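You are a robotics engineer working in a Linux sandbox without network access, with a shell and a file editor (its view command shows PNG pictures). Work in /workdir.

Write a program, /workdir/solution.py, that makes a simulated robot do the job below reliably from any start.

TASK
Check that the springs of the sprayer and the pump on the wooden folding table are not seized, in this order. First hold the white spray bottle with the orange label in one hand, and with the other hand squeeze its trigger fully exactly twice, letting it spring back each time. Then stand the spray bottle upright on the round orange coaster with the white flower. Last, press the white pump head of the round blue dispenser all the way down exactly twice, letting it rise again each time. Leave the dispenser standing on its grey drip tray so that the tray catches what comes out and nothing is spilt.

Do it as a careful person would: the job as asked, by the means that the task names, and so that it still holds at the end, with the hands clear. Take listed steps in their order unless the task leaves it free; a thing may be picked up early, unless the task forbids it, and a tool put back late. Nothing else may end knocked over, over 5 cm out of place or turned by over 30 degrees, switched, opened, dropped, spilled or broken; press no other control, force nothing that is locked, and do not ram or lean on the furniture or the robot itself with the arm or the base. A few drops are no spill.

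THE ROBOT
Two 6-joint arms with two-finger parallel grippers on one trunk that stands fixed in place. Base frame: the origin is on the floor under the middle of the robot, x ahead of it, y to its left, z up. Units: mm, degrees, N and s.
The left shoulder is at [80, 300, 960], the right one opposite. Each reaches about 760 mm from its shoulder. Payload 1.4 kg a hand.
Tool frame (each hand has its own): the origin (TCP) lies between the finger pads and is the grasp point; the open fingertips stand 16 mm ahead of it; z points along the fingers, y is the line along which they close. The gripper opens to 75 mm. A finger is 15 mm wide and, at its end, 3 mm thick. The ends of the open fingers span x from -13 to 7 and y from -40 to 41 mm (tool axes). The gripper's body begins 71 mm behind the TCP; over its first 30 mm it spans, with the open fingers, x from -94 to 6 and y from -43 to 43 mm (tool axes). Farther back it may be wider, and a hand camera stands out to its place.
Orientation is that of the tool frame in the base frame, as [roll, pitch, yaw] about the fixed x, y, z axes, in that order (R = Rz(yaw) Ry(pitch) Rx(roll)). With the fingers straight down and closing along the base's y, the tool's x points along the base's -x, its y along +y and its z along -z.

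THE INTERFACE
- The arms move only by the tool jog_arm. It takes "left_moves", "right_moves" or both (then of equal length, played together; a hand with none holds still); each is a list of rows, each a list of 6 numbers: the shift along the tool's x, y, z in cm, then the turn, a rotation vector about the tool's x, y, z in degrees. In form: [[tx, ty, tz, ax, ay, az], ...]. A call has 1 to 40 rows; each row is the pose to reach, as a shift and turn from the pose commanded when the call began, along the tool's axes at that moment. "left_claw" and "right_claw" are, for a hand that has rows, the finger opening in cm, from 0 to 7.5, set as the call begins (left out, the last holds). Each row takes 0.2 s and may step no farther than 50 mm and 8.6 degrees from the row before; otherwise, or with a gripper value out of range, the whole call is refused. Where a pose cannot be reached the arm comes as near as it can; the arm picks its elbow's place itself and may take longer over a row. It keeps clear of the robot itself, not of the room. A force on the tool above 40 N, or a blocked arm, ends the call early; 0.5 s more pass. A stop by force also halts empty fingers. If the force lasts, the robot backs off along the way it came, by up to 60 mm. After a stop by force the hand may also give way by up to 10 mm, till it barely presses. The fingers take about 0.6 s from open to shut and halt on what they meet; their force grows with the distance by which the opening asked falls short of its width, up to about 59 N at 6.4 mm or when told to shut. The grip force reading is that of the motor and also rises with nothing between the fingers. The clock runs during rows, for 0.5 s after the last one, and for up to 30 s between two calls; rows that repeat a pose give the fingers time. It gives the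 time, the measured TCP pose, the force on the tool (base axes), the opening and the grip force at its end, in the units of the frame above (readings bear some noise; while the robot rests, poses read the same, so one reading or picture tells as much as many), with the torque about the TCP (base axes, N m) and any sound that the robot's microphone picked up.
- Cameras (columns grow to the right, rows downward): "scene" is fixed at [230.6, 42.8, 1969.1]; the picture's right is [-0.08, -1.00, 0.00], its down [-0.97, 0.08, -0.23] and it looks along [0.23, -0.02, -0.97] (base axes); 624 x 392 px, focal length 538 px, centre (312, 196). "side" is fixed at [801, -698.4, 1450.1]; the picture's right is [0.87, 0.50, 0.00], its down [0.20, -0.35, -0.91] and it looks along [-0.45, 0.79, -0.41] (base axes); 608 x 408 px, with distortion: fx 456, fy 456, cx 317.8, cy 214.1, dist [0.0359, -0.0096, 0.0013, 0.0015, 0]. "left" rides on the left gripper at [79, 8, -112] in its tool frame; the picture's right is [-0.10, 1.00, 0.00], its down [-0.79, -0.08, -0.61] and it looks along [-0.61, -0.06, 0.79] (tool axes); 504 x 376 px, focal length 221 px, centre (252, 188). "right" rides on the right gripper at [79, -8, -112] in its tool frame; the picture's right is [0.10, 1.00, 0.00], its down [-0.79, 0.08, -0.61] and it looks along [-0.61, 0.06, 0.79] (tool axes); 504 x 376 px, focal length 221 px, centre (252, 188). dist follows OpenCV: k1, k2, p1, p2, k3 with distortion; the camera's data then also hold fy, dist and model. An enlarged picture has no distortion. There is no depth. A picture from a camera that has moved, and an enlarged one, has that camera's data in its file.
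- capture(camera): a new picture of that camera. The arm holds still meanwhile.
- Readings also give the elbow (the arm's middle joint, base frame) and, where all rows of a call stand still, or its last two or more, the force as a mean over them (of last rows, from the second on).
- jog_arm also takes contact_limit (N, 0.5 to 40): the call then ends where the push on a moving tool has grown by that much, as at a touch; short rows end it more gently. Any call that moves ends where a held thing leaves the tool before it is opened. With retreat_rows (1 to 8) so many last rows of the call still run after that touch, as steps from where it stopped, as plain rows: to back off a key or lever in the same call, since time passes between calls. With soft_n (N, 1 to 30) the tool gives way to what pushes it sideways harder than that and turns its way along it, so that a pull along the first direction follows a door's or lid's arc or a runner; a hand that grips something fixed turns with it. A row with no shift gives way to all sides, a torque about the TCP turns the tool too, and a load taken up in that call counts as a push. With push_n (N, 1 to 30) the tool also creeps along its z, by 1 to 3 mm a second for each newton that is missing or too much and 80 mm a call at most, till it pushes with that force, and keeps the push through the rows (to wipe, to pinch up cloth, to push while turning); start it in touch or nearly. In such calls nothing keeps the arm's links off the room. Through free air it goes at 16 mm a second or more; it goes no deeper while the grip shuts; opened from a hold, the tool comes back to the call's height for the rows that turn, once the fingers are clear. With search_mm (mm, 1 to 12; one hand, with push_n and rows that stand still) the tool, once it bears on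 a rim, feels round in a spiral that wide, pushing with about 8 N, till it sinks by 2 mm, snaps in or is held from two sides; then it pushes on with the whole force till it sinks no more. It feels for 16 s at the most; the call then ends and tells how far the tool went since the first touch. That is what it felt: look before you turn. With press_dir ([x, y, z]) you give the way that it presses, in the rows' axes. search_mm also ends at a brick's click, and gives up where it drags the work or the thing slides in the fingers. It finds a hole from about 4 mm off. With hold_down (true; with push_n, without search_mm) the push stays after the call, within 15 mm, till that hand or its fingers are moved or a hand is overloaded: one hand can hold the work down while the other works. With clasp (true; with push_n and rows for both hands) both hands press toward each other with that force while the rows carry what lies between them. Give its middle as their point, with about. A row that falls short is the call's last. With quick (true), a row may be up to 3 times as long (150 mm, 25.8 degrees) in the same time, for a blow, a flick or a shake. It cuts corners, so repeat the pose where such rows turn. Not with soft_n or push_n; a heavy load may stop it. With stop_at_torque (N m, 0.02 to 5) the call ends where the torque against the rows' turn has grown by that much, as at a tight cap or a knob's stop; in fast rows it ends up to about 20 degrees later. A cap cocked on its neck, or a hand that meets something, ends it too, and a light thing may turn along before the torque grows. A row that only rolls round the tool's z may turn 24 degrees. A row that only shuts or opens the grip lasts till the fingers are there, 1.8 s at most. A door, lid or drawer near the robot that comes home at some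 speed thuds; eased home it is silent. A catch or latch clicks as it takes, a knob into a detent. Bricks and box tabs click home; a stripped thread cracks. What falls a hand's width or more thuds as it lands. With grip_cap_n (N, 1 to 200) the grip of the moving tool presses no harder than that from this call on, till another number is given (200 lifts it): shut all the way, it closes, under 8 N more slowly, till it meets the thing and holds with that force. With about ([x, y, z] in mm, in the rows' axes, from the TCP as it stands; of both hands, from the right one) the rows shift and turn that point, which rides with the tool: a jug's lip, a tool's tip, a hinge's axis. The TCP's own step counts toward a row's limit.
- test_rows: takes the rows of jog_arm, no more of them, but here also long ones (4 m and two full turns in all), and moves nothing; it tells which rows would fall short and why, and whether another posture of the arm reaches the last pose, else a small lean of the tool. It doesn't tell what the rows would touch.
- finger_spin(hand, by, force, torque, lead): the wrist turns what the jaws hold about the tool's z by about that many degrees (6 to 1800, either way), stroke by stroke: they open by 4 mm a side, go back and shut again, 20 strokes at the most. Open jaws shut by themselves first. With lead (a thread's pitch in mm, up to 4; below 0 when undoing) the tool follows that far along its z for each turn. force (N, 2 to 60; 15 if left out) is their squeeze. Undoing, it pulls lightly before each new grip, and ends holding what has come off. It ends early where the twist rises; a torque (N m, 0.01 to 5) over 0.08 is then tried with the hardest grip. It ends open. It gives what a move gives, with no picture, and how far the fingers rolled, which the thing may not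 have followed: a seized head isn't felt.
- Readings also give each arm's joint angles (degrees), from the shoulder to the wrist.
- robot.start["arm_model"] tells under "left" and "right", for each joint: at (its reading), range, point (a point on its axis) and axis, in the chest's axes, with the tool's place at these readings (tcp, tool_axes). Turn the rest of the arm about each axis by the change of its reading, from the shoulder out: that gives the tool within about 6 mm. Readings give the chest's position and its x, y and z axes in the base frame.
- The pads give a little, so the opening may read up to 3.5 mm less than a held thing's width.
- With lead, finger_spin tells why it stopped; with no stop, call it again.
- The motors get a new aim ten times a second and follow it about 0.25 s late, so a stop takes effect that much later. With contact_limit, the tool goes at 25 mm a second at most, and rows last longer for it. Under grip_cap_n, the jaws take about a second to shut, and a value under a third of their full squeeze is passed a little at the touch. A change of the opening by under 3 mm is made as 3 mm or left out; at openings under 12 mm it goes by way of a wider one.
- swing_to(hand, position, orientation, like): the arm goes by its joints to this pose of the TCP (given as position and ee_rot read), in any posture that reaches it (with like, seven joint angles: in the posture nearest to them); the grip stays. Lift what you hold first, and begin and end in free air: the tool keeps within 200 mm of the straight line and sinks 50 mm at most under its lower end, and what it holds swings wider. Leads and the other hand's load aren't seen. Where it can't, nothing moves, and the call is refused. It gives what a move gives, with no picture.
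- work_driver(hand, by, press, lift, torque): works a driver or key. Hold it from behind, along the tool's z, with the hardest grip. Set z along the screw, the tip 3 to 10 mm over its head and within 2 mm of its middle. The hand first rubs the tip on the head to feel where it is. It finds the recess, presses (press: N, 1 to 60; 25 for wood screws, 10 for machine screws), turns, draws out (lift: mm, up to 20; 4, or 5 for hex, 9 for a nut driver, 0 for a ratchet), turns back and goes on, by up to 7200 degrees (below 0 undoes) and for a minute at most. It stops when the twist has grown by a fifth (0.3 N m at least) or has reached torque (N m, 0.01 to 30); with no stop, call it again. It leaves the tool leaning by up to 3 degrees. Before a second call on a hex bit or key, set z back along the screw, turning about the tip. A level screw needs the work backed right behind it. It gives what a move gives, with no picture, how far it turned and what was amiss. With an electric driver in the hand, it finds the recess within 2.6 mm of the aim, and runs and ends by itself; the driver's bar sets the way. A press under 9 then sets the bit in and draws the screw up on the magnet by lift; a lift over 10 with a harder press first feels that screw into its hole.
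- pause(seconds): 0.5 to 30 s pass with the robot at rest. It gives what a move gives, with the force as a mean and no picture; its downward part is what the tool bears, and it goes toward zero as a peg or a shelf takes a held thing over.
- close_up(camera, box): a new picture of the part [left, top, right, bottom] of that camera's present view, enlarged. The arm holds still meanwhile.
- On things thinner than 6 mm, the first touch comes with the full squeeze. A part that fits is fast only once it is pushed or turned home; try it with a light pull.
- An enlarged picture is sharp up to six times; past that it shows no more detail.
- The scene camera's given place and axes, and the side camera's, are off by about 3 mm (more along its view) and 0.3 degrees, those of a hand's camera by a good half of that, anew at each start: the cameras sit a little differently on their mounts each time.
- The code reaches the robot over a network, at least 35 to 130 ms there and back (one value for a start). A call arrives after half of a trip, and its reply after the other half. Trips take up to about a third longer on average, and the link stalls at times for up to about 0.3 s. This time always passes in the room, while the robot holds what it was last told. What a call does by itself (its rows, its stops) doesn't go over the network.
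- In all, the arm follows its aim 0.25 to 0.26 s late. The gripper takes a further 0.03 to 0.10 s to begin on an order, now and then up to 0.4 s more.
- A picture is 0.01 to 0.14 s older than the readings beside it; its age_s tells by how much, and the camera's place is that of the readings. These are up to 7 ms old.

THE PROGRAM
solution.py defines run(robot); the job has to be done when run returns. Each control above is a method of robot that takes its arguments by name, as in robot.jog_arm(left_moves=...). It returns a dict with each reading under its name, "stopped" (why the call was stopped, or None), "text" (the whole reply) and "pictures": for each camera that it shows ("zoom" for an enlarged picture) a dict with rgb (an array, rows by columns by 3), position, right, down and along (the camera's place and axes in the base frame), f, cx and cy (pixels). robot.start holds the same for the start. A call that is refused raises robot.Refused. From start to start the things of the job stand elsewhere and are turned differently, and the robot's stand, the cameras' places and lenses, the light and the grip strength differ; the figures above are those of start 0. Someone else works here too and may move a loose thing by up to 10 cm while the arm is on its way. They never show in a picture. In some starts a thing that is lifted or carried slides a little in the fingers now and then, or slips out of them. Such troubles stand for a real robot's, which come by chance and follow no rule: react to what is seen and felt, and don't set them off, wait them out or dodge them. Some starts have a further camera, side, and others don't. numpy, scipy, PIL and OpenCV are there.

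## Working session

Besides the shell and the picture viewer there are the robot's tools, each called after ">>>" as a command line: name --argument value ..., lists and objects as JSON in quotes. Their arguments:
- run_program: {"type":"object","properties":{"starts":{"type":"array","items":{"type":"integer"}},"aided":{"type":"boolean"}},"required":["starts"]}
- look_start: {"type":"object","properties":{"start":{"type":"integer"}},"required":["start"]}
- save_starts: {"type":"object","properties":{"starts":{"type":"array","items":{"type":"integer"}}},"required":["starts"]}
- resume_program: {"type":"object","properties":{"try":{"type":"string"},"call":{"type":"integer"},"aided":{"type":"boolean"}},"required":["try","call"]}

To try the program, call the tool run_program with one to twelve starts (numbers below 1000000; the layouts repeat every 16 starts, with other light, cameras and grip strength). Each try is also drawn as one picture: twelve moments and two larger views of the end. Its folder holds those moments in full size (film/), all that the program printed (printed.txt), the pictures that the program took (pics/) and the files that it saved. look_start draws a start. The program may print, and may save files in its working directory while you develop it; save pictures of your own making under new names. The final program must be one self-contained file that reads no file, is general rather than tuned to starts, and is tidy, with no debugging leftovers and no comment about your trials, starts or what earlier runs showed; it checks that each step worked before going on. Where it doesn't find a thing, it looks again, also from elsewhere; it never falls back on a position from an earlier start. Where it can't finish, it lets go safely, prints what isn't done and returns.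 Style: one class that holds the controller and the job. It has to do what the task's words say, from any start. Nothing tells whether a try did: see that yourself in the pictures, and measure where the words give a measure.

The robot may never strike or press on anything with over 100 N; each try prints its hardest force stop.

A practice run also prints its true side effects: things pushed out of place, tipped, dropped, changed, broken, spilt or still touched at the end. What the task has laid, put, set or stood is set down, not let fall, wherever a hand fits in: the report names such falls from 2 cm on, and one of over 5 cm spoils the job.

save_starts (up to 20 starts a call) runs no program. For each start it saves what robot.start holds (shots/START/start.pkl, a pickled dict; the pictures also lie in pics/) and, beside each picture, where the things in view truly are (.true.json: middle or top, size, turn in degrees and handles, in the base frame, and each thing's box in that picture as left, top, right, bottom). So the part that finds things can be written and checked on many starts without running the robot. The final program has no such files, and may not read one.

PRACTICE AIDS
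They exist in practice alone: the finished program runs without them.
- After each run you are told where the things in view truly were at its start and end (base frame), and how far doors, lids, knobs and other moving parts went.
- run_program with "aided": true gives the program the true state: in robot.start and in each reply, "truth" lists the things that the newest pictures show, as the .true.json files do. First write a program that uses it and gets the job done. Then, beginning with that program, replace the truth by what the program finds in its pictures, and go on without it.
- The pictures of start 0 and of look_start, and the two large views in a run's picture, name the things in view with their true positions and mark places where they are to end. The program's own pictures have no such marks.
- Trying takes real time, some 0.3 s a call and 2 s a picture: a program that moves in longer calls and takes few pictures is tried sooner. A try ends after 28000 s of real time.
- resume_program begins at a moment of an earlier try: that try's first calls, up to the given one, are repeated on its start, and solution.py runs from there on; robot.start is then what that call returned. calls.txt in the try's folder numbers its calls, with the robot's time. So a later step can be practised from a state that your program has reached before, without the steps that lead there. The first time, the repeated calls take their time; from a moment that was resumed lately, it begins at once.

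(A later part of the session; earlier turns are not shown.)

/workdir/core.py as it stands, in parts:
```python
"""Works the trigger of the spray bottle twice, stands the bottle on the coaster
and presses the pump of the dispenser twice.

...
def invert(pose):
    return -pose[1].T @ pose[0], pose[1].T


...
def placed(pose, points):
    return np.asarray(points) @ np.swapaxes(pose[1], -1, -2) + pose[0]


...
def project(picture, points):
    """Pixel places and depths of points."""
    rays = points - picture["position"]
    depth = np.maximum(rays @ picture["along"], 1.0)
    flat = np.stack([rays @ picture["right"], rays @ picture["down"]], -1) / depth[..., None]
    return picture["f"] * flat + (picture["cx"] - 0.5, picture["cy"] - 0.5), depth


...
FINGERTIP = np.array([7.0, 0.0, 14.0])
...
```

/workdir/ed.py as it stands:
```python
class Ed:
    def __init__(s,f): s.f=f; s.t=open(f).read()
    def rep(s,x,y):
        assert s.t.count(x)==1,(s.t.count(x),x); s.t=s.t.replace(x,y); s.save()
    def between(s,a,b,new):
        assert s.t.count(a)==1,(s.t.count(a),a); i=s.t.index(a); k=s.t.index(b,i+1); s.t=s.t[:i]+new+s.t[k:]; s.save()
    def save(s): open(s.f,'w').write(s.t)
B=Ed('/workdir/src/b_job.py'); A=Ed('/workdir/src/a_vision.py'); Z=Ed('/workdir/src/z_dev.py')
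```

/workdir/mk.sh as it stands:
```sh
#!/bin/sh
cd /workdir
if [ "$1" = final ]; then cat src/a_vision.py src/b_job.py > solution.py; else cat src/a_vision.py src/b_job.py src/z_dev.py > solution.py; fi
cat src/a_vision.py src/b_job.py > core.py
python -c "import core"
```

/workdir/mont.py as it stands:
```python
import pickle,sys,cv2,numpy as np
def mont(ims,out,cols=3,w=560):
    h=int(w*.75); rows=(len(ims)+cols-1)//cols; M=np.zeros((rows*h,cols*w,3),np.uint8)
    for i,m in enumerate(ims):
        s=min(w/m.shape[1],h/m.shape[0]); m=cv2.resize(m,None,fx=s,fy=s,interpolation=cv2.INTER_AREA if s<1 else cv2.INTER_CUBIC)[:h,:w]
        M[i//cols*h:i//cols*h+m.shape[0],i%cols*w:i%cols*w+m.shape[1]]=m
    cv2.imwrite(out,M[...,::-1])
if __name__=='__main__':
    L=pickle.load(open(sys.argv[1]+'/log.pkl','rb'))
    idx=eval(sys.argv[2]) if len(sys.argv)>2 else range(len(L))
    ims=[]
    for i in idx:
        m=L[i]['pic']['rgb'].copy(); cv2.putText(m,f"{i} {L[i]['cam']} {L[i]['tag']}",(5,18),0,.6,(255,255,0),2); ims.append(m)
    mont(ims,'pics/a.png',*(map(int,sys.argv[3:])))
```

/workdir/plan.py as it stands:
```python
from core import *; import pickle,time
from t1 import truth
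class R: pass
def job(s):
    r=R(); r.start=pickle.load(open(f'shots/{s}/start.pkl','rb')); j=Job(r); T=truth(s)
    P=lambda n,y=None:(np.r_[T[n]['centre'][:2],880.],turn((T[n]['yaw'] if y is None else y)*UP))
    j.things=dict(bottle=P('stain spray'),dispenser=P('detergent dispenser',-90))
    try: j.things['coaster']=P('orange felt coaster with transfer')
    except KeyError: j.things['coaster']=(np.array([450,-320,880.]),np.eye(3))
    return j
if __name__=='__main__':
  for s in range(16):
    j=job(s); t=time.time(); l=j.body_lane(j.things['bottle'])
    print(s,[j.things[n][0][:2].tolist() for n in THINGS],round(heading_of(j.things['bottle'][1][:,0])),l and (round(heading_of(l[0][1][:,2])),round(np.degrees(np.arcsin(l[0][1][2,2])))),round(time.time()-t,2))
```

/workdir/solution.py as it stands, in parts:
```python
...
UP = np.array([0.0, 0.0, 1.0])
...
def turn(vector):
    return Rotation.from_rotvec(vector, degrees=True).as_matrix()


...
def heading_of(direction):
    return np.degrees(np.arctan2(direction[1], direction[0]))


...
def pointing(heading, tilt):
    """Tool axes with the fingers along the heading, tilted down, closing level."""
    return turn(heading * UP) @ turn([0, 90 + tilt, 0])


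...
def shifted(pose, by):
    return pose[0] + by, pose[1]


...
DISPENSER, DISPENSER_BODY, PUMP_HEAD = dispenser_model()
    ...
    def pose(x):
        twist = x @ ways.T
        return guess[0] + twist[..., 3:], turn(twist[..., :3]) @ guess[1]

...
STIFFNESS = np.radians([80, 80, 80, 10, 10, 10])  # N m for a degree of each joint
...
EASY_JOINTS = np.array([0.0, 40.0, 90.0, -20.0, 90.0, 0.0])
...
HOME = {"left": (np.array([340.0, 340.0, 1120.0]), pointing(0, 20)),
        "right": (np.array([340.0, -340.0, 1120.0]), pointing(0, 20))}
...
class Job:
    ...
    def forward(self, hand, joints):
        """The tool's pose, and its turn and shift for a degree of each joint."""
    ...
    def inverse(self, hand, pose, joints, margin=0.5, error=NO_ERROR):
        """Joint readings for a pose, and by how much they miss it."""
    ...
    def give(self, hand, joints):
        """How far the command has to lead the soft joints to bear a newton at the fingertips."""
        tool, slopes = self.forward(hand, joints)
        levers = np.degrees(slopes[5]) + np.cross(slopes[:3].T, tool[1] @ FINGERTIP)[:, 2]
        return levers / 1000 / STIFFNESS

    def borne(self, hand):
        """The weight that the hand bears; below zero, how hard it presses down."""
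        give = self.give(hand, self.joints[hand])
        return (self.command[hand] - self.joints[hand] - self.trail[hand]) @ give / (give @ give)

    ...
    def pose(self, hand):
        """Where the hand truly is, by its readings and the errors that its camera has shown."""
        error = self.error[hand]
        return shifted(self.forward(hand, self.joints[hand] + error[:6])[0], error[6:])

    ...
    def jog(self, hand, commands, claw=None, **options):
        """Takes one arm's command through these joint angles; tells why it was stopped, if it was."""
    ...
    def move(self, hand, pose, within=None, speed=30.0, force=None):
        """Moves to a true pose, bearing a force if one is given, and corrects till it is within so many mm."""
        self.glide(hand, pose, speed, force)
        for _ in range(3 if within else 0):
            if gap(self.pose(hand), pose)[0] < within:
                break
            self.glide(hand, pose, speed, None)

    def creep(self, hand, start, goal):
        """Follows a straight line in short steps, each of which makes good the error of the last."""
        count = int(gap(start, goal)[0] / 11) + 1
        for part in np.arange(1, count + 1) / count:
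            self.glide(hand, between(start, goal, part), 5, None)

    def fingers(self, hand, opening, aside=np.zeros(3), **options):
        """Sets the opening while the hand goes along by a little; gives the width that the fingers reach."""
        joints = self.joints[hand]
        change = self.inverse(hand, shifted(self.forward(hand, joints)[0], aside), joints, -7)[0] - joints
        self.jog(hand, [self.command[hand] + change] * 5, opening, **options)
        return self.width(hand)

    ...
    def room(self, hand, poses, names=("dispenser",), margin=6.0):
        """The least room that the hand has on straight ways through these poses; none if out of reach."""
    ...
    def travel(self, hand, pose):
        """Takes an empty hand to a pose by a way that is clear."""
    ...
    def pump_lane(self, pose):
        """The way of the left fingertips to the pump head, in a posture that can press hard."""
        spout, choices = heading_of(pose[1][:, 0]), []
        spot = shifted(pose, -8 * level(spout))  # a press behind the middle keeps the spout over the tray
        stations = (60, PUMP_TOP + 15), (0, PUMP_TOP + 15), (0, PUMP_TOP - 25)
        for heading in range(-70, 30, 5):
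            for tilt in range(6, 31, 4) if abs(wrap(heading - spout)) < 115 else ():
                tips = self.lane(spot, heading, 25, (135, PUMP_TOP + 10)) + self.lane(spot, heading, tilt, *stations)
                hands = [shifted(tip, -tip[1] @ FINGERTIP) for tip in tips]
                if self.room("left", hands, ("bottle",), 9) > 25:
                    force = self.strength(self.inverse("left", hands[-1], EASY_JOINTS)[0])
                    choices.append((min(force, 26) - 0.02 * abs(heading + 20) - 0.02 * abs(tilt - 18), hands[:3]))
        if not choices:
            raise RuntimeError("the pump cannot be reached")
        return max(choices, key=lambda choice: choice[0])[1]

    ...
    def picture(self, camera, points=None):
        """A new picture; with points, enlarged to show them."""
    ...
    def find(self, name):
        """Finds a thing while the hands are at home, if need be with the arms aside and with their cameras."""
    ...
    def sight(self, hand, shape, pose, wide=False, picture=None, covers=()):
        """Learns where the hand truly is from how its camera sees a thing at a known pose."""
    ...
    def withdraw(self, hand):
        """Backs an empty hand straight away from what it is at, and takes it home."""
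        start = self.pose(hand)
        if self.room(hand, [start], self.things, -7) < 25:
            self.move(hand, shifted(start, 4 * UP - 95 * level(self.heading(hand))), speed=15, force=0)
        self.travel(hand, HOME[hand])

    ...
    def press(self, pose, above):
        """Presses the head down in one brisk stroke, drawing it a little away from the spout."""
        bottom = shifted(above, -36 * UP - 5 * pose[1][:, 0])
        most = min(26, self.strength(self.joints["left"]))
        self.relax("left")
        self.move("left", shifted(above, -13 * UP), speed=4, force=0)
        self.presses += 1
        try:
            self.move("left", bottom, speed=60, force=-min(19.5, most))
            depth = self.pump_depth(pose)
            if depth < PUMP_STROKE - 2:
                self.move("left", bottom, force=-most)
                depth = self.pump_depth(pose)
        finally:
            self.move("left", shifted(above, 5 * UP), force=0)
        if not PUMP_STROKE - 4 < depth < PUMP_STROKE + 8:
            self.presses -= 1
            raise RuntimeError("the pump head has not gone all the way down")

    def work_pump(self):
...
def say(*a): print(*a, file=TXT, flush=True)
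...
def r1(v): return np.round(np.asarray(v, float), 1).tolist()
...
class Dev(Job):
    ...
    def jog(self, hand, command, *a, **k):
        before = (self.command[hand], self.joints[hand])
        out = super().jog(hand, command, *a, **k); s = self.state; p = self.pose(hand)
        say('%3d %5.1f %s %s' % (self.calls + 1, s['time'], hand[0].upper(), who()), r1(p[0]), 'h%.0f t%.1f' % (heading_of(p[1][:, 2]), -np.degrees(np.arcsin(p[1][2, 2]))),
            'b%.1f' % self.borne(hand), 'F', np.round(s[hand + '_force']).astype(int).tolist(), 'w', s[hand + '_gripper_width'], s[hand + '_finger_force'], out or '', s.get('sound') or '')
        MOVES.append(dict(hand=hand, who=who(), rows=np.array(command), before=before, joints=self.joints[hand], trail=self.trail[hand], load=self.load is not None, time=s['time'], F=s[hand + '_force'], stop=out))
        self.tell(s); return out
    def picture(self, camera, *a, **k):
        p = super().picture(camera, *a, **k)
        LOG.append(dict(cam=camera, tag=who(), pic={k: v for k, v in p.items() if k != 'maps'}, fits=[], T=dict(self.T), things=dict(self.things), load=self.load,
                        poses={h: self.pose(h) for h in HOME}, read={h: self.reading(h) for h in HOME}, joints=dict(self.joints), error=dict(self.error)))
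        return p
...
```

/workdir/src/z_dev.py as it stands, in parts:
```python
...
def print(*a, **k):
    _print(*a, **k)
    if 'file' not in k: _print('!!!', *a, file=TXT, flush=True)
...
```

View /workdir/pics/a.png

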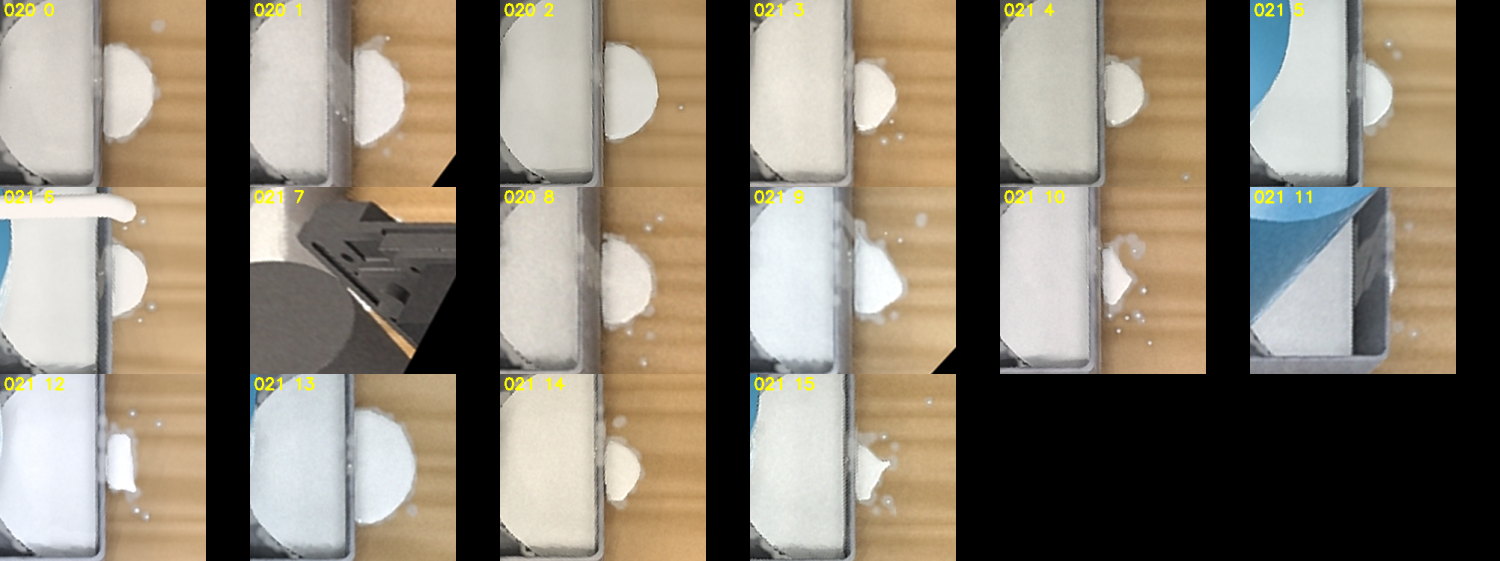

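```bash
cd /workdir && cat > pr.py <<'E'
import pickle,glob,sys,numpy as np
from core import *
R={0:20,1:20,2:21,3:16,4:16,5:14,6:16,8:20,9:17,10:11,12:11,13:24,14:14,15:12}
for d in sorted(sum((glob.glob('runs/'+a+'*') for a in sys.argv[1:]),[]),key=lambda s:R.get(int(s.split('start')[1]),0)):
    L=pickle.load(open(d+'/log.pkl','rb')); M=pickle.load(open(d+'/moves.pkl','rb')); y0=L[0]['T']['detergent pump'][1]
    rows=[len(m['rows']) for m in M if m['who'].startswith('press') and m['F'][2]>12]
    dur=[round(m['time']-M[i-1]['time'],1) for i,m in enumerate(M) if m['who'].startswith('press') and m['F'][2]>12]
    out=[]
    for e in L:
        if 'pump_depth' in e['tag']:
            f=max(e['fits'][-2:],key=lambda f:f['met']); cam=f['cam']; hand=cam['covers'][0][1]
            out.append('%s dy%.0f'%(np.round(placed(invert(f['pose']),placed(hand,FINGERTIP))[:2]).astype(int),e['T']['detergent pump'][1]-y0))
    print(d[5:],'R',R.get(int(d.split('start')[1])),'rows',rows,dur,*out)
E
python pr.py 020 021; grep -h -i 'spill' runs/01[6-9]*/printed.txt runs/01[6-9]*/calls.txt | head
```

```text
021_start11 R None rows [4, 4] [1.7, 1.4] [-7 -6] dy1 [-11  -5] dy0
021_start7 R None rows [5, 4] [1.7, 1.5] [-7  1] dy0 [-11   0] dy1
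021_start10 R 11 rows [5, 4] [1.6, 1.6] [-11   4] dy1 [-7  0] dy0
021_start12 R 11 rows [4, 4] [1.5, 1.4] [-11   0] dy1 [-9 -3] dy0
021_start15 R 12 rows [4, 4] [1.4, 1.5] [-10  -6] dy0 [-11  -6] dy0
021_start14 R 14 rows [5, 4] [1.7, 1.4] [-9 -3] dy0 [-13  -3] dy0
021_start5 R 14 rows [7, 7] [2.0, 2.0] [-8 -2] dy0 [-9 -3] dy0
021_start6 R 16 rows [4, 3, 4] [1.3, 1.5, 1.3] [-7  2] dy1 [-6  3] dy2 [-8  1] dy16
021_start3 R 16 rows [4, 4] [1.3, 1.4] [-4 -3] dy0 [-10  -5] dy0
021_start4 R 16 rows [4, 5] [1.5, 1.7] [-7 -5] dy0 [-10  -5] dy0
021_start9 R 17 rows [5, 4] [1.7, 1.4] [-9  2] dy0 [-11  -3] dy1
020_start8 R 20 rows [8, 8] [2.2, 2.2] [-7 -3] dy0 [-8 -3] dy0
020_start1 R 20 rows [5, 4] [1.6, 1.4] [-11  -7] dy1 [-8 -3] dy0
020_start0 R 20 rows [4, 5] [1.4, 1.6] [-9 -5] dy0 [-10  -8] dy0
020_start2 R 21 rows [8, 8] [2.5, 2.3] [-9 -1] dy0 [-12  -4] dy0
021_start13 R 24 rows [8, 1, 8, 1] [2.4, 1.2, 2.1, 1.2] [-9 -1] dy1 [-9  2] dy1 [-10  -3] dy1 [-10   1] dy1
```

```bash
cd /workdir && cat > pud2.py <<'E'
import pickle,glob,sys,numpy as np,cv2
from core import *
from mont import mont
ims=[]; N=int(sys.argv[1])
for d in sum((sorted(glob.glob('runs/'+a+'*')) for a in sys.argv[2:]),[]):
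    L=pickle.load(open(d+'/log.pkl','rb')); E=[e for e in L if e['cam'] in('scene','side') and e['tag'].startswith('myrun')][-N:]; row=[]; A=[]
    for e in E:
        p=e['pic']; D=e['things']['dispenser']
        U,V=np.meshgrid(np.arange(90,170,.4),np.arange(45,-45,-.4))
        px=project(p,placed(D,np.stack([U,V,0*U],-1)))[0].astype('f4')
        m=cv2.remap(p['rgb'],px,None,cv2.INTER_CUBIC); f=m.astype(float)+5; k=np.log(f[...,0]/f[...,2]); wood=np.median(k[:,-20:])
        A.append(round(((k<wood*.4)&(U>117)&(f[...,1]>np.median(f[:,-20:,1]))).sum()*.16))
        cv2.putText(m,d[5:].replace('_start',' '),(5,20),0,.7,(255,255,0),2); row.append(m)
    print(d[5:],A,open(d+'/printed.txt').read()[:100].split()); ims+=row+[row[0]*0]*(N-len(row))
mont(ims,'pics/a.png',N,200)
E
python pud2.py 6 017 018_start0 019
```

```text
017_start0 [657, 1341, 1489] []
017_start1 [1225, 1667, 2262] []
018_start0 [622, 1036, 1441, 1798, 2096, 2469] []
019_start0 [566, 965, 1203, 1567, 2019, 2415] ['quick']
019_start7 [1446, 1482, 1492, 1505, 1504, 1523] ['pull']
019_start9 [186, 765, 1115, 1456, 1906, 2361] ['off']
```

View /workdir/pics/a.png

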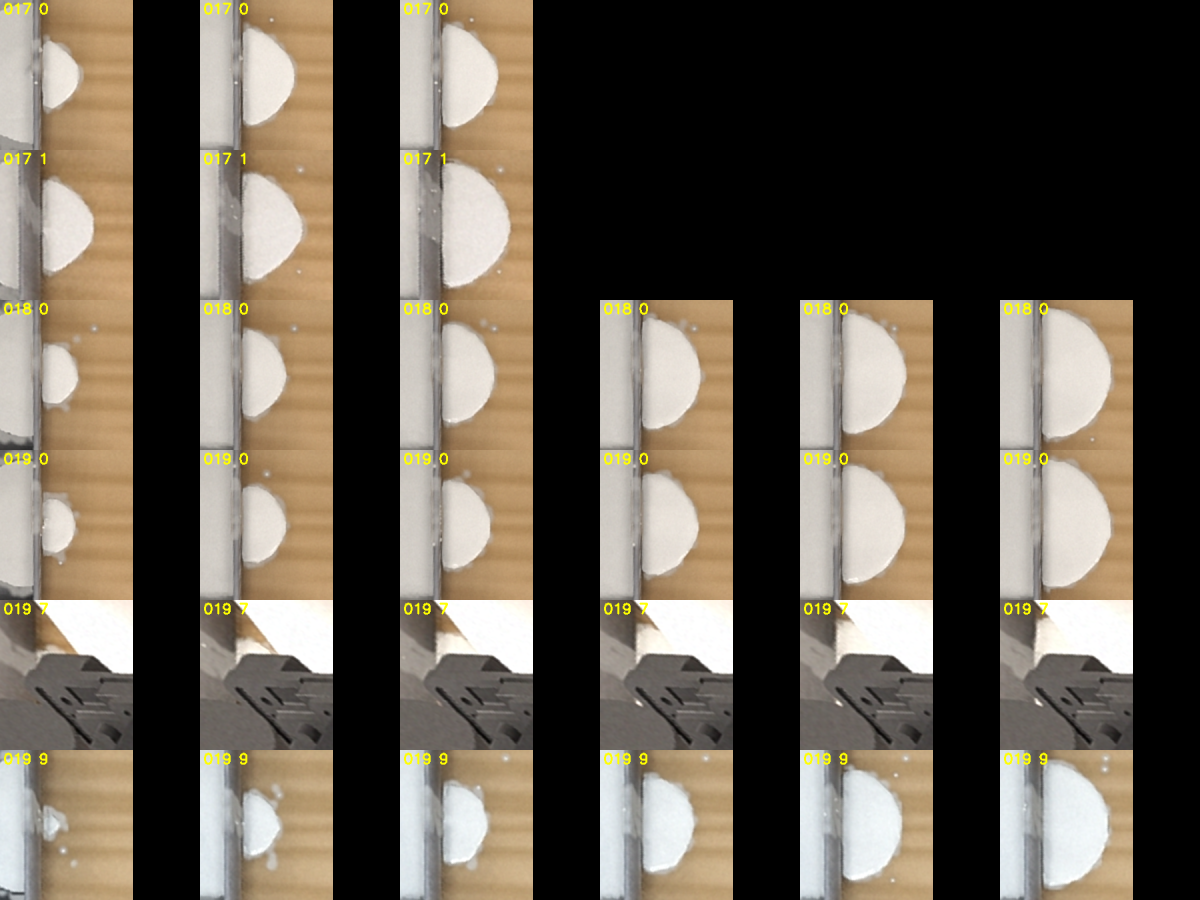

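```bash
cd /workdir && python - <<'E'
from ed import *
B.between('    def give(','    def borne(','''    def give(self, hand, joints, way=UP):
        """How far the command has to lead the soft joints for a newton this way at the fingertips."""
        tool, slopes = self.forward(hand, joints)
        levers = (np.degrees(slopes[3:].T) + np.cross(slopes[:3].T, tool[1] @ FINGERTIP)) @ way
        return levers / 1000 / STIFFNESS

''')
E
./mk.sh; cat > exp1.py <<'E'

def nudge_lane(pose, tilt=25):
    spout = heading_of(pose[1][:, 0])
    axes = pointing(spout + 90, tilt) @ turn([0, 0, 90])
    return [(placed(pose, tip) - axes @ FINGERTIP, axes) for tip in ((85, -150, 100), (76, -62, 66), (74, 8, 42))]
def myrun(j):
    h = 'left'
    for hand in HOME:
        j.move(hand, shifted(j.pose(hand), (-10, 0, 110)), speed=40); j.move(hand, HOME[hand], speed=45)
    j.find('bottle'); j.find('dispenser'); pose = j.things['dispenser']
    lane = nudge_lane(pose); way = -pose[1][:, 0]
    j.fingers(h, 0); j.travel(h, lane[0]); j.sight(h, DISPENSER, pose, True)
    j.move(h, lane[1], speed=15)
    try: j.sight(h, DISPENSER, pose)
    except RuntimeError: pass
    j.creep(h, lane[1], lane[2]); j.picture(h)
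    j.creep(h, lane[2], shifted(lane[2], 11 * way)); j.picture(h)
    touch = shifted(lane[2], 12 * way); command = j.command[h]; lead = j.give(h, j.joints[h], way)
    for force in np.arange(1, 20, 1.0):
        j.jog(h, [command + force * lead]); j.picture('scene', placed(pose, [(-70, -70, 0), (170, 70, 200)]))
        gone = placed(j.pose(h), FINGERTIP) - placed(touch, FINGERTIP)
        say('   PUSH', force, r1(gone), j.T['detergent dispenser'][:5], j.T.get('odds and ends tray')[:5])
        if gone @ way > 9 + 0.5 * force: break
    j.picture(h)
    j.jog(h, list(np.linspace(j.command[h], command, 5))); j.creep(h, j.pose(h), shifted(lane[2], 5 * UP)); j.move(h, lane[1], speed=10); j.move(h, lane[0])
    j.travel(h, HOME[h]); j.find('dispenser'); say('   NOW', r1(j.things['dispenser'][0] - pose[0]))
    j.work_pump(); j.withdraw(h); j.picture('scene', placed(pose, [(60, -70, 0), (170, 70, 0)]))
Dev.run = myrun
E
python - <<'E'
from plan import *
exec(open('exp1.py').read().split('def myrun')[0])
np.set_printoptions(precision=0,suppress=True,linewidth=150)
for s in range(16):
    j=job(s); l=nudge_lane(j.things['dispenser']); r=[j.inverse('left',p,EASY_JOINTS) for p in l]
    print(s,r[0][0],r[2][0],round(r[0][1]+r[2][1]),round(j.room('left',[HOME['left'],l[0]],j.things)),round(j.room('left',l,('bottle',))))
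E
sed -i 's/spot = shifted(pose, -8 \* level(spout))/spot = shifted(pose, 0 * level(spout))/; s/-36 \* UP - 5 \* pose/-36 * UP - 0 * pose/' solution.py; cat exp1.py >> solution.py
```

```text
0 [ 49.  -0. 134.  -8. 133. -64.] [ 31.  30. 112. -23. 118. -76.] 0 88 67
1 [ 47.  13. 118.  -7. 132. -65.] [ 33.  42.  92. -14. 119. -75.] 0 91 42
2 [ 46.  26. 101.  -3. 131. -66.] [ 34.  56.  64.  -1. 120. -74.] 0 93 42
3 [ 50.  18. 113.  -4. 134. -63.] [ 35.  45.  86. -11. 121. -73.] 0 90 0
4 [ 40.   5. 130. -13. 126. -70.] [ 26.  36. 102. -20. 113. -78.] 0 93 41
5 [ 52.   0. 133.  -6. 135. -62.] [ 33.  29. 113. -23. 120. -75.] 0 87 0
6 [ 56.   9. 122.  -1. 139. -57.] [ 38.  35. 103. -17. 124. -72.] 0 86 16
7 [ 55.  -3. 135.  -3. 138. -59.] [ 35.  26. 118. -24. 121. -74.] 0 85 75
8 [ 29.  20. 112. -13. 116. -77.] [ 20.  54.  69.  -7. 108. -81.] 0 70 12
9 [ 46.  -4. 137. -10. 131. -66.] [ 29.  28. 115. -25. 116. -77.] 0 89 49
10 [ 49.   3. 131.  -8. 133. -64.] [ 32.  32. 108. -22. 118. -75.] 0 89 12
11 [ 38.   3. 131. -14. 124. -71.] [ 25.  35. 103. -21. 112. -79.] 0 73 50
12 [ 53.  12. 119.  -3. 136. -61.] [ 36.  38.  97. -15. 123. -73.] 0 88 83
13 [ 42.  20. 111.  -8. 127. -69.] [ 29.  50.  76.  -8. 116. -77.] 0 93 3
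14 [ 55.  11. 121.  -2. 138. -59.] [ 37.  37. 100. -16. 123. -72.] 0 49 0
15 [ 53.  12. 119.  -4. 136. -61.] [ 36.  39.  96. -15. 122. -73.] 0 88 35
```

```bash
cd /workdir && ls && wc -l src/*.py && cat exp1.py && cat mk.sh
```

```text
base.py
calib.py
core.py
cov.py
ed.py
exp1.py
fr.npy
fr.py
kin.py
lg.sh
mk.sh
mont.py
pics
plan.py
pp.py
pr.py
pud.py
pud2.py
rect.py
rp.py
runs
shots
show.py
sm.py
solution.py
src
start0
summ.py
t1.py
t2.py
t3.py
t4.py
t5.py
t6.py
t7.py
t8.py
vis.py
  366 src/a_vision.py
  638 src/b_job.py
   70 src/z_dev.py
 1074 total

def nudge_lane(pose, tilt=25):
    spout = heading_of(pose[1][:, 0])
    axes = pointing(spout + 90, tilt) @ turn([0, 0, 90])
    return [(placed(pose, tip) - axes @ FINGERTIP, axes) for tip in ((85, -150, 100), (76, -62, 66), (74, 8, 42))]
def myrun(j):
    h = 'left'
    for hand in HOME:
        j.move(hand, shifted(j.pose(hand), (-10, 0, 110)), speed=40); j.move(hand, HOME[hand], speed=45)
    j.find('bottle'); j.find('dispenser'); pose = j.things['dispenser']
    lane = nudge_lane(pose); way = -pose[1][:, 0]
    j.fingers(h, 0); j.travel(h, lane[0]); j.sight(h, DISPENSER, pose, True)
    j.move(h, lane[1], speed=15)
    try: j.sight(h, DISPENSER, pose)
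    except RuntimeError: pass
    j.creep(h, lane[1], lane[2]); j.picture(h)
    j.creep(h, lane[2], shifted(lane[2], 11 * way)); j.picture(h)
    touch = shifted(lane[2], 12 * way); command = j.command[h]; lead = j.give(h, j.joints[h], way)
    for force in np.arange(1, 20, 1.0):
        j.jog(h, [command + force * lead]); j.picture('scene', placed(pose, [(-70, -70, 0), (170, 70, 200)]))
        gone = placed(j.pose(h), FINGERTIP) - placed(touch, FINGERTIP)
        say('   PUSH', force, r1(gone), j.T['detergent dispenser'][:5], j.T.get('odds and ends tray')[:5])
        if gone @ way > 9 + 0.5 * force: break
    j.picture(h)
    j.jog(h, list(np.linspace(j.command[h], command, 5))); j.creep(h, j.pose(h), shifted(lane[2], 5 * UP)); j.move(h, lane[1], speed=10); j.move(h, lane[0])
    j.travel(h, HOME[h]); j.find('dispenser'); say('   NOW', r1(j.things['dispenser'][0] - pose[0]))
    j.work_pump(); j.withdraw(h); j.picture('scene', placed(pose, [(60, -70, 0), (170, 70, 0)]))
Dev.run = myrun
#!/bin/sh
cd /workdir
if [ "$1" = final ]; then cat src/a_vision.py src/b_job.py > solution.py; else cat src/a_vision.py src/b_job.py src/z_dev.py > solution.py; fi
cat src/a_vision.py src/b_job.py > core.py
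python -c "import core"
```

```bash
cd /workdir && cat src/a_vision.py
```

```text
"""Works the trigger of the spray bottle twice, stands the bottle on the coaster
and presses the pump of the dispenser twice.

Things are found by fitting the outlines of solid models to the pictures. The fixed
cameras tell where they stand; the hand cameras correct the arms on the way there.
A pose is a pair (position in mm, rotation matrix); angles are in degrees.
"""
import cv2
import numpy as np
from scipy.spatial import ConvexHull
from scipy.spatial.transform import Rotation

TABLE = 880.0
UP = np.array([0.0, 0.0, 1.0])
WHITE, ORANGE, BLUE, EDGE = range(4)


# ---------------------------------------------------------------- geometry

def unit(v):
    return v / (np.linalg.norm(v, axis=-1, keepdims=True) + 1e-9)


def ramp(value, low, high):
    return np.clip((value - low) / (high - low), 0, 1)


def wrap(angle):
    return (angle + 180) % 360 - 180


def turn(vector):
    return Rotation.from_rotvec(vector, degrees=True).as_matrix()


def turn_of(matrix):
    return Rotation.from_matrix(matrix).as_rotvec(degrees=True)


def heading_of(direction):
    return np.degrees(np.arctan2(direction[1], direction[0]))


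def level(heading):
    return turn(heading * UP)[:, 0]


def pointing(heading, tilt):
    """Tool axes with the fingers along the heading, tilted down, closing level."""
    return turn(heading * UP) @ turn([0, 90 + tilt, 0])


def chain(a, b):
    return a[0] + a[1] @ b[0], a[1] @ b[1]


def invert(pose):
    return -pose[1].T @ pose[0], pose[1].T


def shifted(pose, by):
    return pose[0] + by, pose[1]


def placed(pose, points):
    return np.asarray(points) @ np.swapaxes(pose[1], -1, -2) + pose[0]


def between(a, b, part):
    return a[0] + part * (b[0] - a[0]), turn(part * turn_of(b[1] @ a[1].T)) @ a[1]


def gap(a, b):
    """Distance and angle between two poses."""
    return np.linalg.norm(a[0] - b[0]), np.linalg.norm(turn_of(a[1].T @ b[1]))


def lean_of(pose):
    return np.degrees(np.arccos(np.clip(pose[1][2, 2], -1, 1)))


# ---------------------------------------------------------------- models of the things

def lathe(*rings):
    """Points of rings (height, radius) or (height, half length, half width, squareness)."""
    a = np.linspace(0, 2 * np.pi, 32, endpoint=False)
    points = []
    for z, rx, *oval in rings:
        ry, e = oval or (rx, 2)
        k = (abs(np.cos(a)) ** e + abs(np.sin(a)) ** e) ** (-1 / e)
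        points.append(np.c_[rx * k * np.cos(a), ry * k * np.sin(a), np.full(len(a), z)])
    return np.vstack(points)


def slab(half, bevel, *corners):
    """Points of a bevelled plate with these (x, z) corners."""
    corners = np.array(corners, float)
    sides = unit(np.roll(corners, -1, 0) - corners)
    inner = corners + bevel * unit(sides - np.roll(sides, 1, 0))
    return np.array([(x, side * y, z) for ring, y in ((corners, half - bevel), (inner, half))
                     for x, z in ring for side in (-1, 1)])


def tube(radius, a, b):
    """Points of a tube between two (x, z) places."""
    ring = lathe((0, radius)) @ turn([0, 90 - heading_of(np.subtract(b, a)), 0]).T
    return np.vstack([ring + (x, 0, z) for x, z in (a, b)])


def label(side, half, low, high):
    """Points on the border of one of the bottle's labels, and the way out of it at each."""
    def wall(x):
        return side * 29 * (1 - abs(x / 53) ** 2.71) ** (1 / 2.71)
    border = [((x, wall(x), z), (0, 0, way)) for x in np.linspace(4 - half, half - 4, 14)
              for z, way in ((low, -1), (high, 1))]
    border += [((x, wall(x), z), (0.01 * x, wall(1.01 * x) - wall(x), 0))
               for x in (-half, half) for z in np.linspace(low + 4, high - 4, 14)]
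    points, ways = np.array(border).transpose(1, 0, 2)
    return points, unit(ways)


def model(parts, marks=(), labels=()):
    """Convex parts (colour, points), telling spots (colour, point) and labels."""
    faces = [np.unique(ConvexHull(points).equations.round(5), axis=0) for _, points in parts]
    return dict(parts=parts, faces=faces, marks=marks, labels=labels)


def bottle_model():
    """The spray bottle and its trigger alone: foot at the origin, nozzle along -x."""
    rings = [(0, 48.7, 27.7, 2.71), (5, 53, 29, 2.71), (100, 53, 29, 2.71), (110, 49.5, 27, 2.71),
             (120, 44.7, 24.3, 2.5), (140, 34.3, 21, 2.3), (160, 23.6, 20.5, 2.1),
             (172, 17.1, 16.9, 2), (181, 13.8), (206.4, 13.8)]
    trigger = [(ORANGE, slab(6.8, 1, (-39.6, 247), (-31, 244), (-39.7, 217.8), (-47.1, 218.8))),
               (ORANGE, slab(6.8, 1, (-47.1, 219.8), (-39.7, 219.8), (-38.6, 199.1), (-43.9, 199.1)))]
    parts = [(EDGE, lathe(*rings[:3])), (WHITE, lathe(*rings[2:6])), (WHITE, lathe(*rings[5:8])),
             (WHITE, lathe(*rings[7:9])), (WHITE, lathe(*rings[8:])),
             (ORANGE, lathe((206.4, 16.5), (223.8, 16.5), (225.8, 14.5))),
             (ORANGE, lathe((225.8, 11), (238, 11))),
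             (WHITE, slab(12.1, 2.5, (-44.2, 246.8), (-44.2, 266), (-42.2, 268), (24, 264.3),
                          (29.3, 262), (34, 252), (17, 235), (-11, 236.7))),
             (WHITE, slab(12.1, 2.5, (33, 255), (39.9, 231), (38.4, 225.3), (34.4, 224.3), (15, 236))),
             (ORANGE, slab(7.8, 1, (-57.8, 250.1), (-57.8, 265.2), (-44.2, 265.2), (-44.2, 250.1)))]
    marks = [(WHITE, (0, 0, 130)), (WHITE, (0, 0, 262)), (ORANGE, (-48, 0, 255))]
    labels = [label(-1, 49.1, 8.3, 97.1), label(1, 45.3, 14.9, 84.5)]
    return model(parts + trigger, marks, labels), model(parts), model(trigger)


def dispenser_model():
    """The dispenser on its tray, its body and its pump head: origin on the table, spout along x."""
    body = [(BLUE, lathe((30, 55.9), (37.5, 62), (129.6, 62), (160.9, 19.9))),
            (BLUE, lathe((160.9, 19.9), (169.8, 19.9)))]
    stem = [(WHITE, lathe((169.8, 6), (194.8, 6)))]
    head = [(WHITE, lathe((194.8, 20), (203, 20), (205, 18))), (WHITE, tube(4.8, (18, 198.9), (103.8, 197.7))),
            (WHITE, tube(4.8, (103.8, 197.7), (112.3, 182.9)))]
    marks = [(BLUE, (0, 0, 100)), (BLUE, (0, 0, 135)), (WHITE, (0, 0, 200)), (WHITE, (70, 0, 199))]
    return model(body + stem + head, marks), model(body), model(head)


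def gripper_model(width):
    """The fingers, the palm and the motor of a hand, in its tool frame."""
    corners = [(7.5, 17, 3.5), (-6, 17, 3.5), (7.5, -50, 27), (-53, -40, 20),
               (-94, -58, 30), (-94, -71, 30), (7.5, -71, 30)]
    finger = np.array([(x, width / 2 + y, z) for x, z, thickness in corners for y in (-1, thickness)])
    palm = np.array([(x, y, z) for x in (-94, 8) for y in (-46, 46) for z in (-101.0, -68.0)])
    motor = lathe((-200, 36), (-101, 36)) - (44, 0, 0)
    return model([(EDGE, part) for part in (finger, finger * (1, -1, 1), palm, motor)])


BOTTLE, BOTTLE_BODY, TRIGGER = bottle_model()
DISPENSER, DISPENSER_BODY, PUMP_HEAD = dispenser_model()
COASTER = model([(ORANGE, lathe((0, 47.5), (4.5, 47.5)))],
                [(WHITE, (0, 15, 5))] + [(ORANGE, 40 * level(a) + 5 * UP) for a in range(0, 360, 90)])
THINGS = {"bottle": BOTTLE, "coaster": COASTER, "dispenser": DISPENSER}
TRIGGER_PIVOT = np.array([-33.0, 0.0, 248.0])
PUMP_TOP, PUMP_STROKE = 205.0, 18.0


def entries(shape, eye, points):
    """For each part, how far along the rays from the eye to the points they enter it."""
    found = []
    for faces in shape["faces"]:
        slope = (points - eye) @ faces[:, :3].T
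        reach = -(faces[:, :3] @ eye + faces[:, 3]) / np.where(abs(slope) < 1e-9, 1e-9, slope)
        enter, leave = np.where(slope < 0, reach, 0).max(1), np.where(slope >= 0, reach, np.inf).min(1)
        found.append(np.where(enter < leave, enter, np.inf))
    return np.array(found)


def outline(shape, pose, picture, spacing=3.0):
    """Points of the outline that the camera sees, the way outward and the colour inside."""
    eye = placed(invert(pose), picture["position"])
    pieces = []
    for index, (colour, points) in enumerate(shape["parts"]):
        ahead = unit(points.mean(0) - eye)
        across = unit(np.cross(ahead, (0.3, 0.5, 0.8)))
        rays = points - eye
        flat = rays @ np.c_[across, np.cross(ahead, across)] / np.maximum(rays @ ahead, 1)[:, None]
        rim = points[cv2.convexHull(flat.astype("f4"), returnPoints=False)[:, 0]]
        sides = np.roll(rim, -1, 0) - rim
        ways = unit(np.cross(sides, rim - eye))
        ways *= np.sign(((rim - points.mean(0)) * ways).sum(1))[:, None]
        length = np.r_[0, np.cumsum(np.linalg.norm(np.cross(sides, unit(rim - eye)), axis=1))]
        step = spacing * (1 if colour == ORANGE else 1.5)
        at = np.arange(step / 2, length[-1], step)
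        i = np.searchsorted(length, at) - 1
        part = (at - length[i]) / (length[i + 1] - length[i])
        pieces.append((rim[i] + sides[i] * part[:, None], ways[i], np.full(len(i), index)))
    points, ways, owner = map(np.concatenate, zip(*pieces))
    colours = np.array([colour for colour, _ in shape["parts"]])
    tints = np.where(colours == EDGE, WHITE, colours)
    inside, outside = entries(shape, eye, points - ways), entries(shape, eye, points + 1.5 * ways)
    contrast = (tints[outside.argmin(0)] != tints[owner]) & (outside.min(0) > 0.99)
    shown = (inside.argmin(0) == owner) & (np.isinf(outside.min(0)) | contrast)
    pieces = [(points[shown], ways[shown], colours[owner][shown])]
    for points, ways in shape["labels"]:
        rays = unit(points - eye)
        ways = ways - rays * (ways * rays).sum(1)[:, None]
        depth = (1 - entries(shape, eye, points).min(0)) * np.linalg.norm(points - eye, axis=1)
        shown = (depth < 2) & (np.linalg.norm(ways, axis=1) > 0.3)
        pieces.append((points[shown], unit(ways[shown]), np.full(shown.sum(), ORANGE)))
    points, ways, colours = map(np.concatenate, zip(*pieces))
    shown = np.ones(len(points), bool)
    for other, where in picture["covers"]:
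        inward = invert(where)
        rays = placed(inward, picture["position"]), placed(chain(inward, pose), points + 1.5 * ways)
        shown &= entries(other, *rays).min(0) > 1
    return points[shown], ways[shown], colours[shown]


# ---------------------------------------------------------------- pictures

def project(picture, points):
    """Pixel places and depths of points."""
    rays = points - picture["position"]
    depth = np.maximum(rays @ picture["along"], 1.0)
    flat = np.stack([rays @ picture["right"], rays @ picture["down"]], -1) / depth[..., None]
    return picture["f"] * flat + (picture["cx"] - 0.5, picture["cy"] - 0.5), depth


def developed(picture):
    """The picture without distortion, with maps: white, orange, blue, none, log red, green, blue."""
    rgb = np.ascontiguousarray(picture["rgb"])
    if picture.get("dist") is not None:
        lens, ideal = (np.array([[picture["f"], 0, picture["cx"] - 0.5], [0, fy, picture["cy"] - 0.5],
                                 [0, 0, 1]]) for fy in (picture["fy"], picture["f"]))
        rgb = cv2.undistort(rgb, lens, np.array(picture["dist"], float), None, ideal)
    r, g, b = np.moveaxis(cv2.GaussianBlur(rgb.astype("f4"), (0, 0), 0.6) + 4, 2, 0)
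    rg, gb = np.log(r / g), np.log(g / b)
    maps = [ramp(np.maximum(abs(rg + gb), 2 * abs(rg)), 0.42, 0.18) * ramp(g, 55, 105),
            ramp(rg, 0.24, 0.46) * ramp(gb, 0, 0.15) * ramp(r, 25, 40),
            ramp(-rg, 0.12, 0.4) * ramp(-gb, -0.05, 0.05) * ramp(b, 25, 40),
            0 * r, np.log(r + 25), np.log(g + 25), np.log(b + 25)]
    camera = {key: np.array(picture[key], float)
              for key in ("position", "right", "down", "along", "f", "cx", "cy")}
    return dict(camera, covers=[], rgb=rgb, maps=np.stack(maps, -1).astype("f4"))


def lookup(image, pixels):
    column, row = np.moveaxis(np.rint(pixels).astype(int), -1, 0)
    return image[row.clip(0, image.shape[0] - 1), column.clip(0, image.shape[1] - 1)]


def in_view(picture, pixels, border=3):
    size = np.array(picture["rgb"].shape[1::-1])
    return ((pixels > border) & (pixels < size - 1 - border)).all(-1)


def likeness(picture, maps, rim, places, turns, reach):
    """For many poses, how well the colours change across the outline as they should."""
    points, ways, colours = rim
    inner, outer = (lookup(maps, project(picture, placed((places[:, None], turns), points + side * ways))[0])
                    for side in (-reach, reach))
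    change = inner - outer
    tint = change[:, np.arange(len(colours)), colours] * np.where(colours == WHITE, 0.5, 1)
    edge = ramp(np.linalg.norm(change[..., 4:], axis=-1), 0.03, 0.4) * np.isin(colours, (WHITE, EDGE))
    return (tint + 0.5 * edge).mean(1)


def search(picture, shape, places, turns):
    """The likeliest poses of a thing among these places and turns, best first."""
    maps = cv2.GaussianBlur(picture["maps"], (0, 0), 1.0)
    tinted = cv2.dilate(maps[..., :3], np.ones((7, 7)))
    colours, marks = zip(*shape["marks"])
    found = []
    for rotation in turns:
        pixels = project(picture, placed((places[:, None], rotation), marks))[0]
        fitting = lookup(tinted, pixels)[:, np.arange(len(marks)), colours] > 0.5
        likely = places[(fitting & in_view(picture, pixels, 0)).all(1)]
        cells = (likely[:, :2] // 150) @ (1, 100)
        for cell in np.unique(cells):
            some = likely[cells == cell]
            rim = outline(shape, (some.mean(0), rotation), picture, 5)
            scores = likeness(picture, maps, rim, some, rotation, 4)
            found.append((scores.max(), (some[scores.argmax()], rotation)))
    return [pose for score, pose in sorted(found, key=lambda f: -f[0]) if score > 0.12]


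def edges(picture, rim, pose, span):
    """Seeks an edge across the outline at each of its points."""
    points, ways, colours = rim
    each = np.arange(len(points))
    pixels, depth = project(picture, placed(pose, points))
    normals = project(picture, placed(pose, points + ways))[0] - pixels
    size = np.maximum(1, 0.6 * np.linalg.norm(normals, axis=1))
    normals = unit(normals)
    steps = np.arange(-span - 3, span + 3.1, 0.5)
    lines = (pixels[:, None] + (size[:, None] * steps)[..., None] * normals[:, None]).astype("f4")
    rgb, tints = (cv2.remap(np.ascontiguousarray(image, "f4"), lines, None, cv2.INTER_LINEAR,
                            borderMode=cv2.BORDER_REPLICATE)
                  for image in (picture["rgb"], picture["maps"][..., :4]))

    def fall(values, *offsets):
        end = values.shape[1] - 6
        return sum(values[:, 6 - k:end - k] - values[:, 6 + k:end + k] for k in offsets) / len(offsets)

    contrast = np.linalg.norm(fall(rgb, 1, 2), axis=2) / (rgb.mean((1, 2))[:, None] + 30)
    fitting = fall(tints[each, :, colours], 3, 5).clip(0, 1) + np.choose(colours, (0.4, 0.05, 0.05, 0.8))[:, None]
    steps = steps[6:-6]
    best = (np.sqrt(contrast) * fitting * np.exp(-0.5 * (steps / span) ** 2)).argmax(1)
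    peak = np.maximum(contrast - 0.7 * contrast[each, best][:, None], 0) * (abs(steps - steps[best][:, None]) <= 1.5)
    seen = in_view(picture, pixels) & (depth > 20) & (rgb[:, :6].max((1, 2)) > 55)
    trust = seen * ramp(contrast[each, best], 0.03, 0.12) * np.minimum(fitting[each, best], 1)
    return pixels, normals, size, peak @ steps / (peak.sum(1) + 1e-9) * size, trust, seen


def freedom(turns, shifts, pose=None, frame=None):
    """Ways in which a pose may be off, about and along a frame's axes: columns of one sigma each."""
    ways = np.diag(np.r_[turns, shifts].astype(float))
    if frame is not None:
        ways = np.vstack([frame[1] @ ways[:3], frame[1] @ ways[3:]])
        ways[3:] += np.radians(np.cross(ways[:3].T, pose[0] - frame[0])).T
    return ways[:, ways.any(0)]


def fit(picture, shape, guess, ways, wide=False):
    """Fits a model: gives its pose, the share of its outline that is met, and the ways gone."""
    def pose(x):
        twist = x @ ways.T
        return guess[0] + twist[..., 3:], turn(twist[..., :3]) @ guess[1]

    count = ways.shape[1]
    x, scatter, chance = np.zeros(count), 1.5 * np.eye(count), np.random.default_rng(0)
    for _ in range(10 if wide else 0):
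        rim = outline(shape, pose(x), picture, 5)
        tried = chance.multivariate_normal(x, scatter, 1000)
        places, turns = pose(tried)
        pixels, depth = project(picture, placed((places[:100, None], turns[:100]), rim[0][::8]))
        blur = np.clip(np.median(pixels.std(0)) / 4, 1, 6)
        reach = np.clip(blur * np.median(depth) / picture["f"], 1.5, 7)
        scores = likeness(picture, cv2.GaussianBlur(picture["maps"], (0, 0), blur), rim, places, turns, reach)
        best = tried[np.argsort((tried ** 2).sum(1) / 2 - 60 * scores / max(scores.max(), 0.02))[:50]]
        x, scatter = best.mean(0), np.cov(best.T) + 0.15 * scatter
    for span in (6, 4, 3, 2, 2):
        rim = outline(shape, pose(x), picture)
        pixels, normals, size, off, trust, seen = edges(picture, rim, pose(x), span)
        slopes = np.stack([((project(picture, placed(pose(x + 0.01 * way), rim[0]))[0] - pixels) * normals).sum(1)
                           for way in np.eye(count)], 1) / 0.01
        step = np.zeros(count)
        for _ in range(5):
            rest = (off - slopes @ step) / size
            weights = trust / (1 + (3 * rest / span) ** 2) / size ** 2
            step = np.linalg.solve(slopes.T @ (weights[:, None] * slopes) + np.eye(count),
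                                   slopes.T @ (weights * off) - x)
        x = x + step
    met = (trust > 0.2) & (abs(rest) < 1.3)
    return pose(x), met.sum() / max(seen.sum(), 0.4 * len(seen)), x
```

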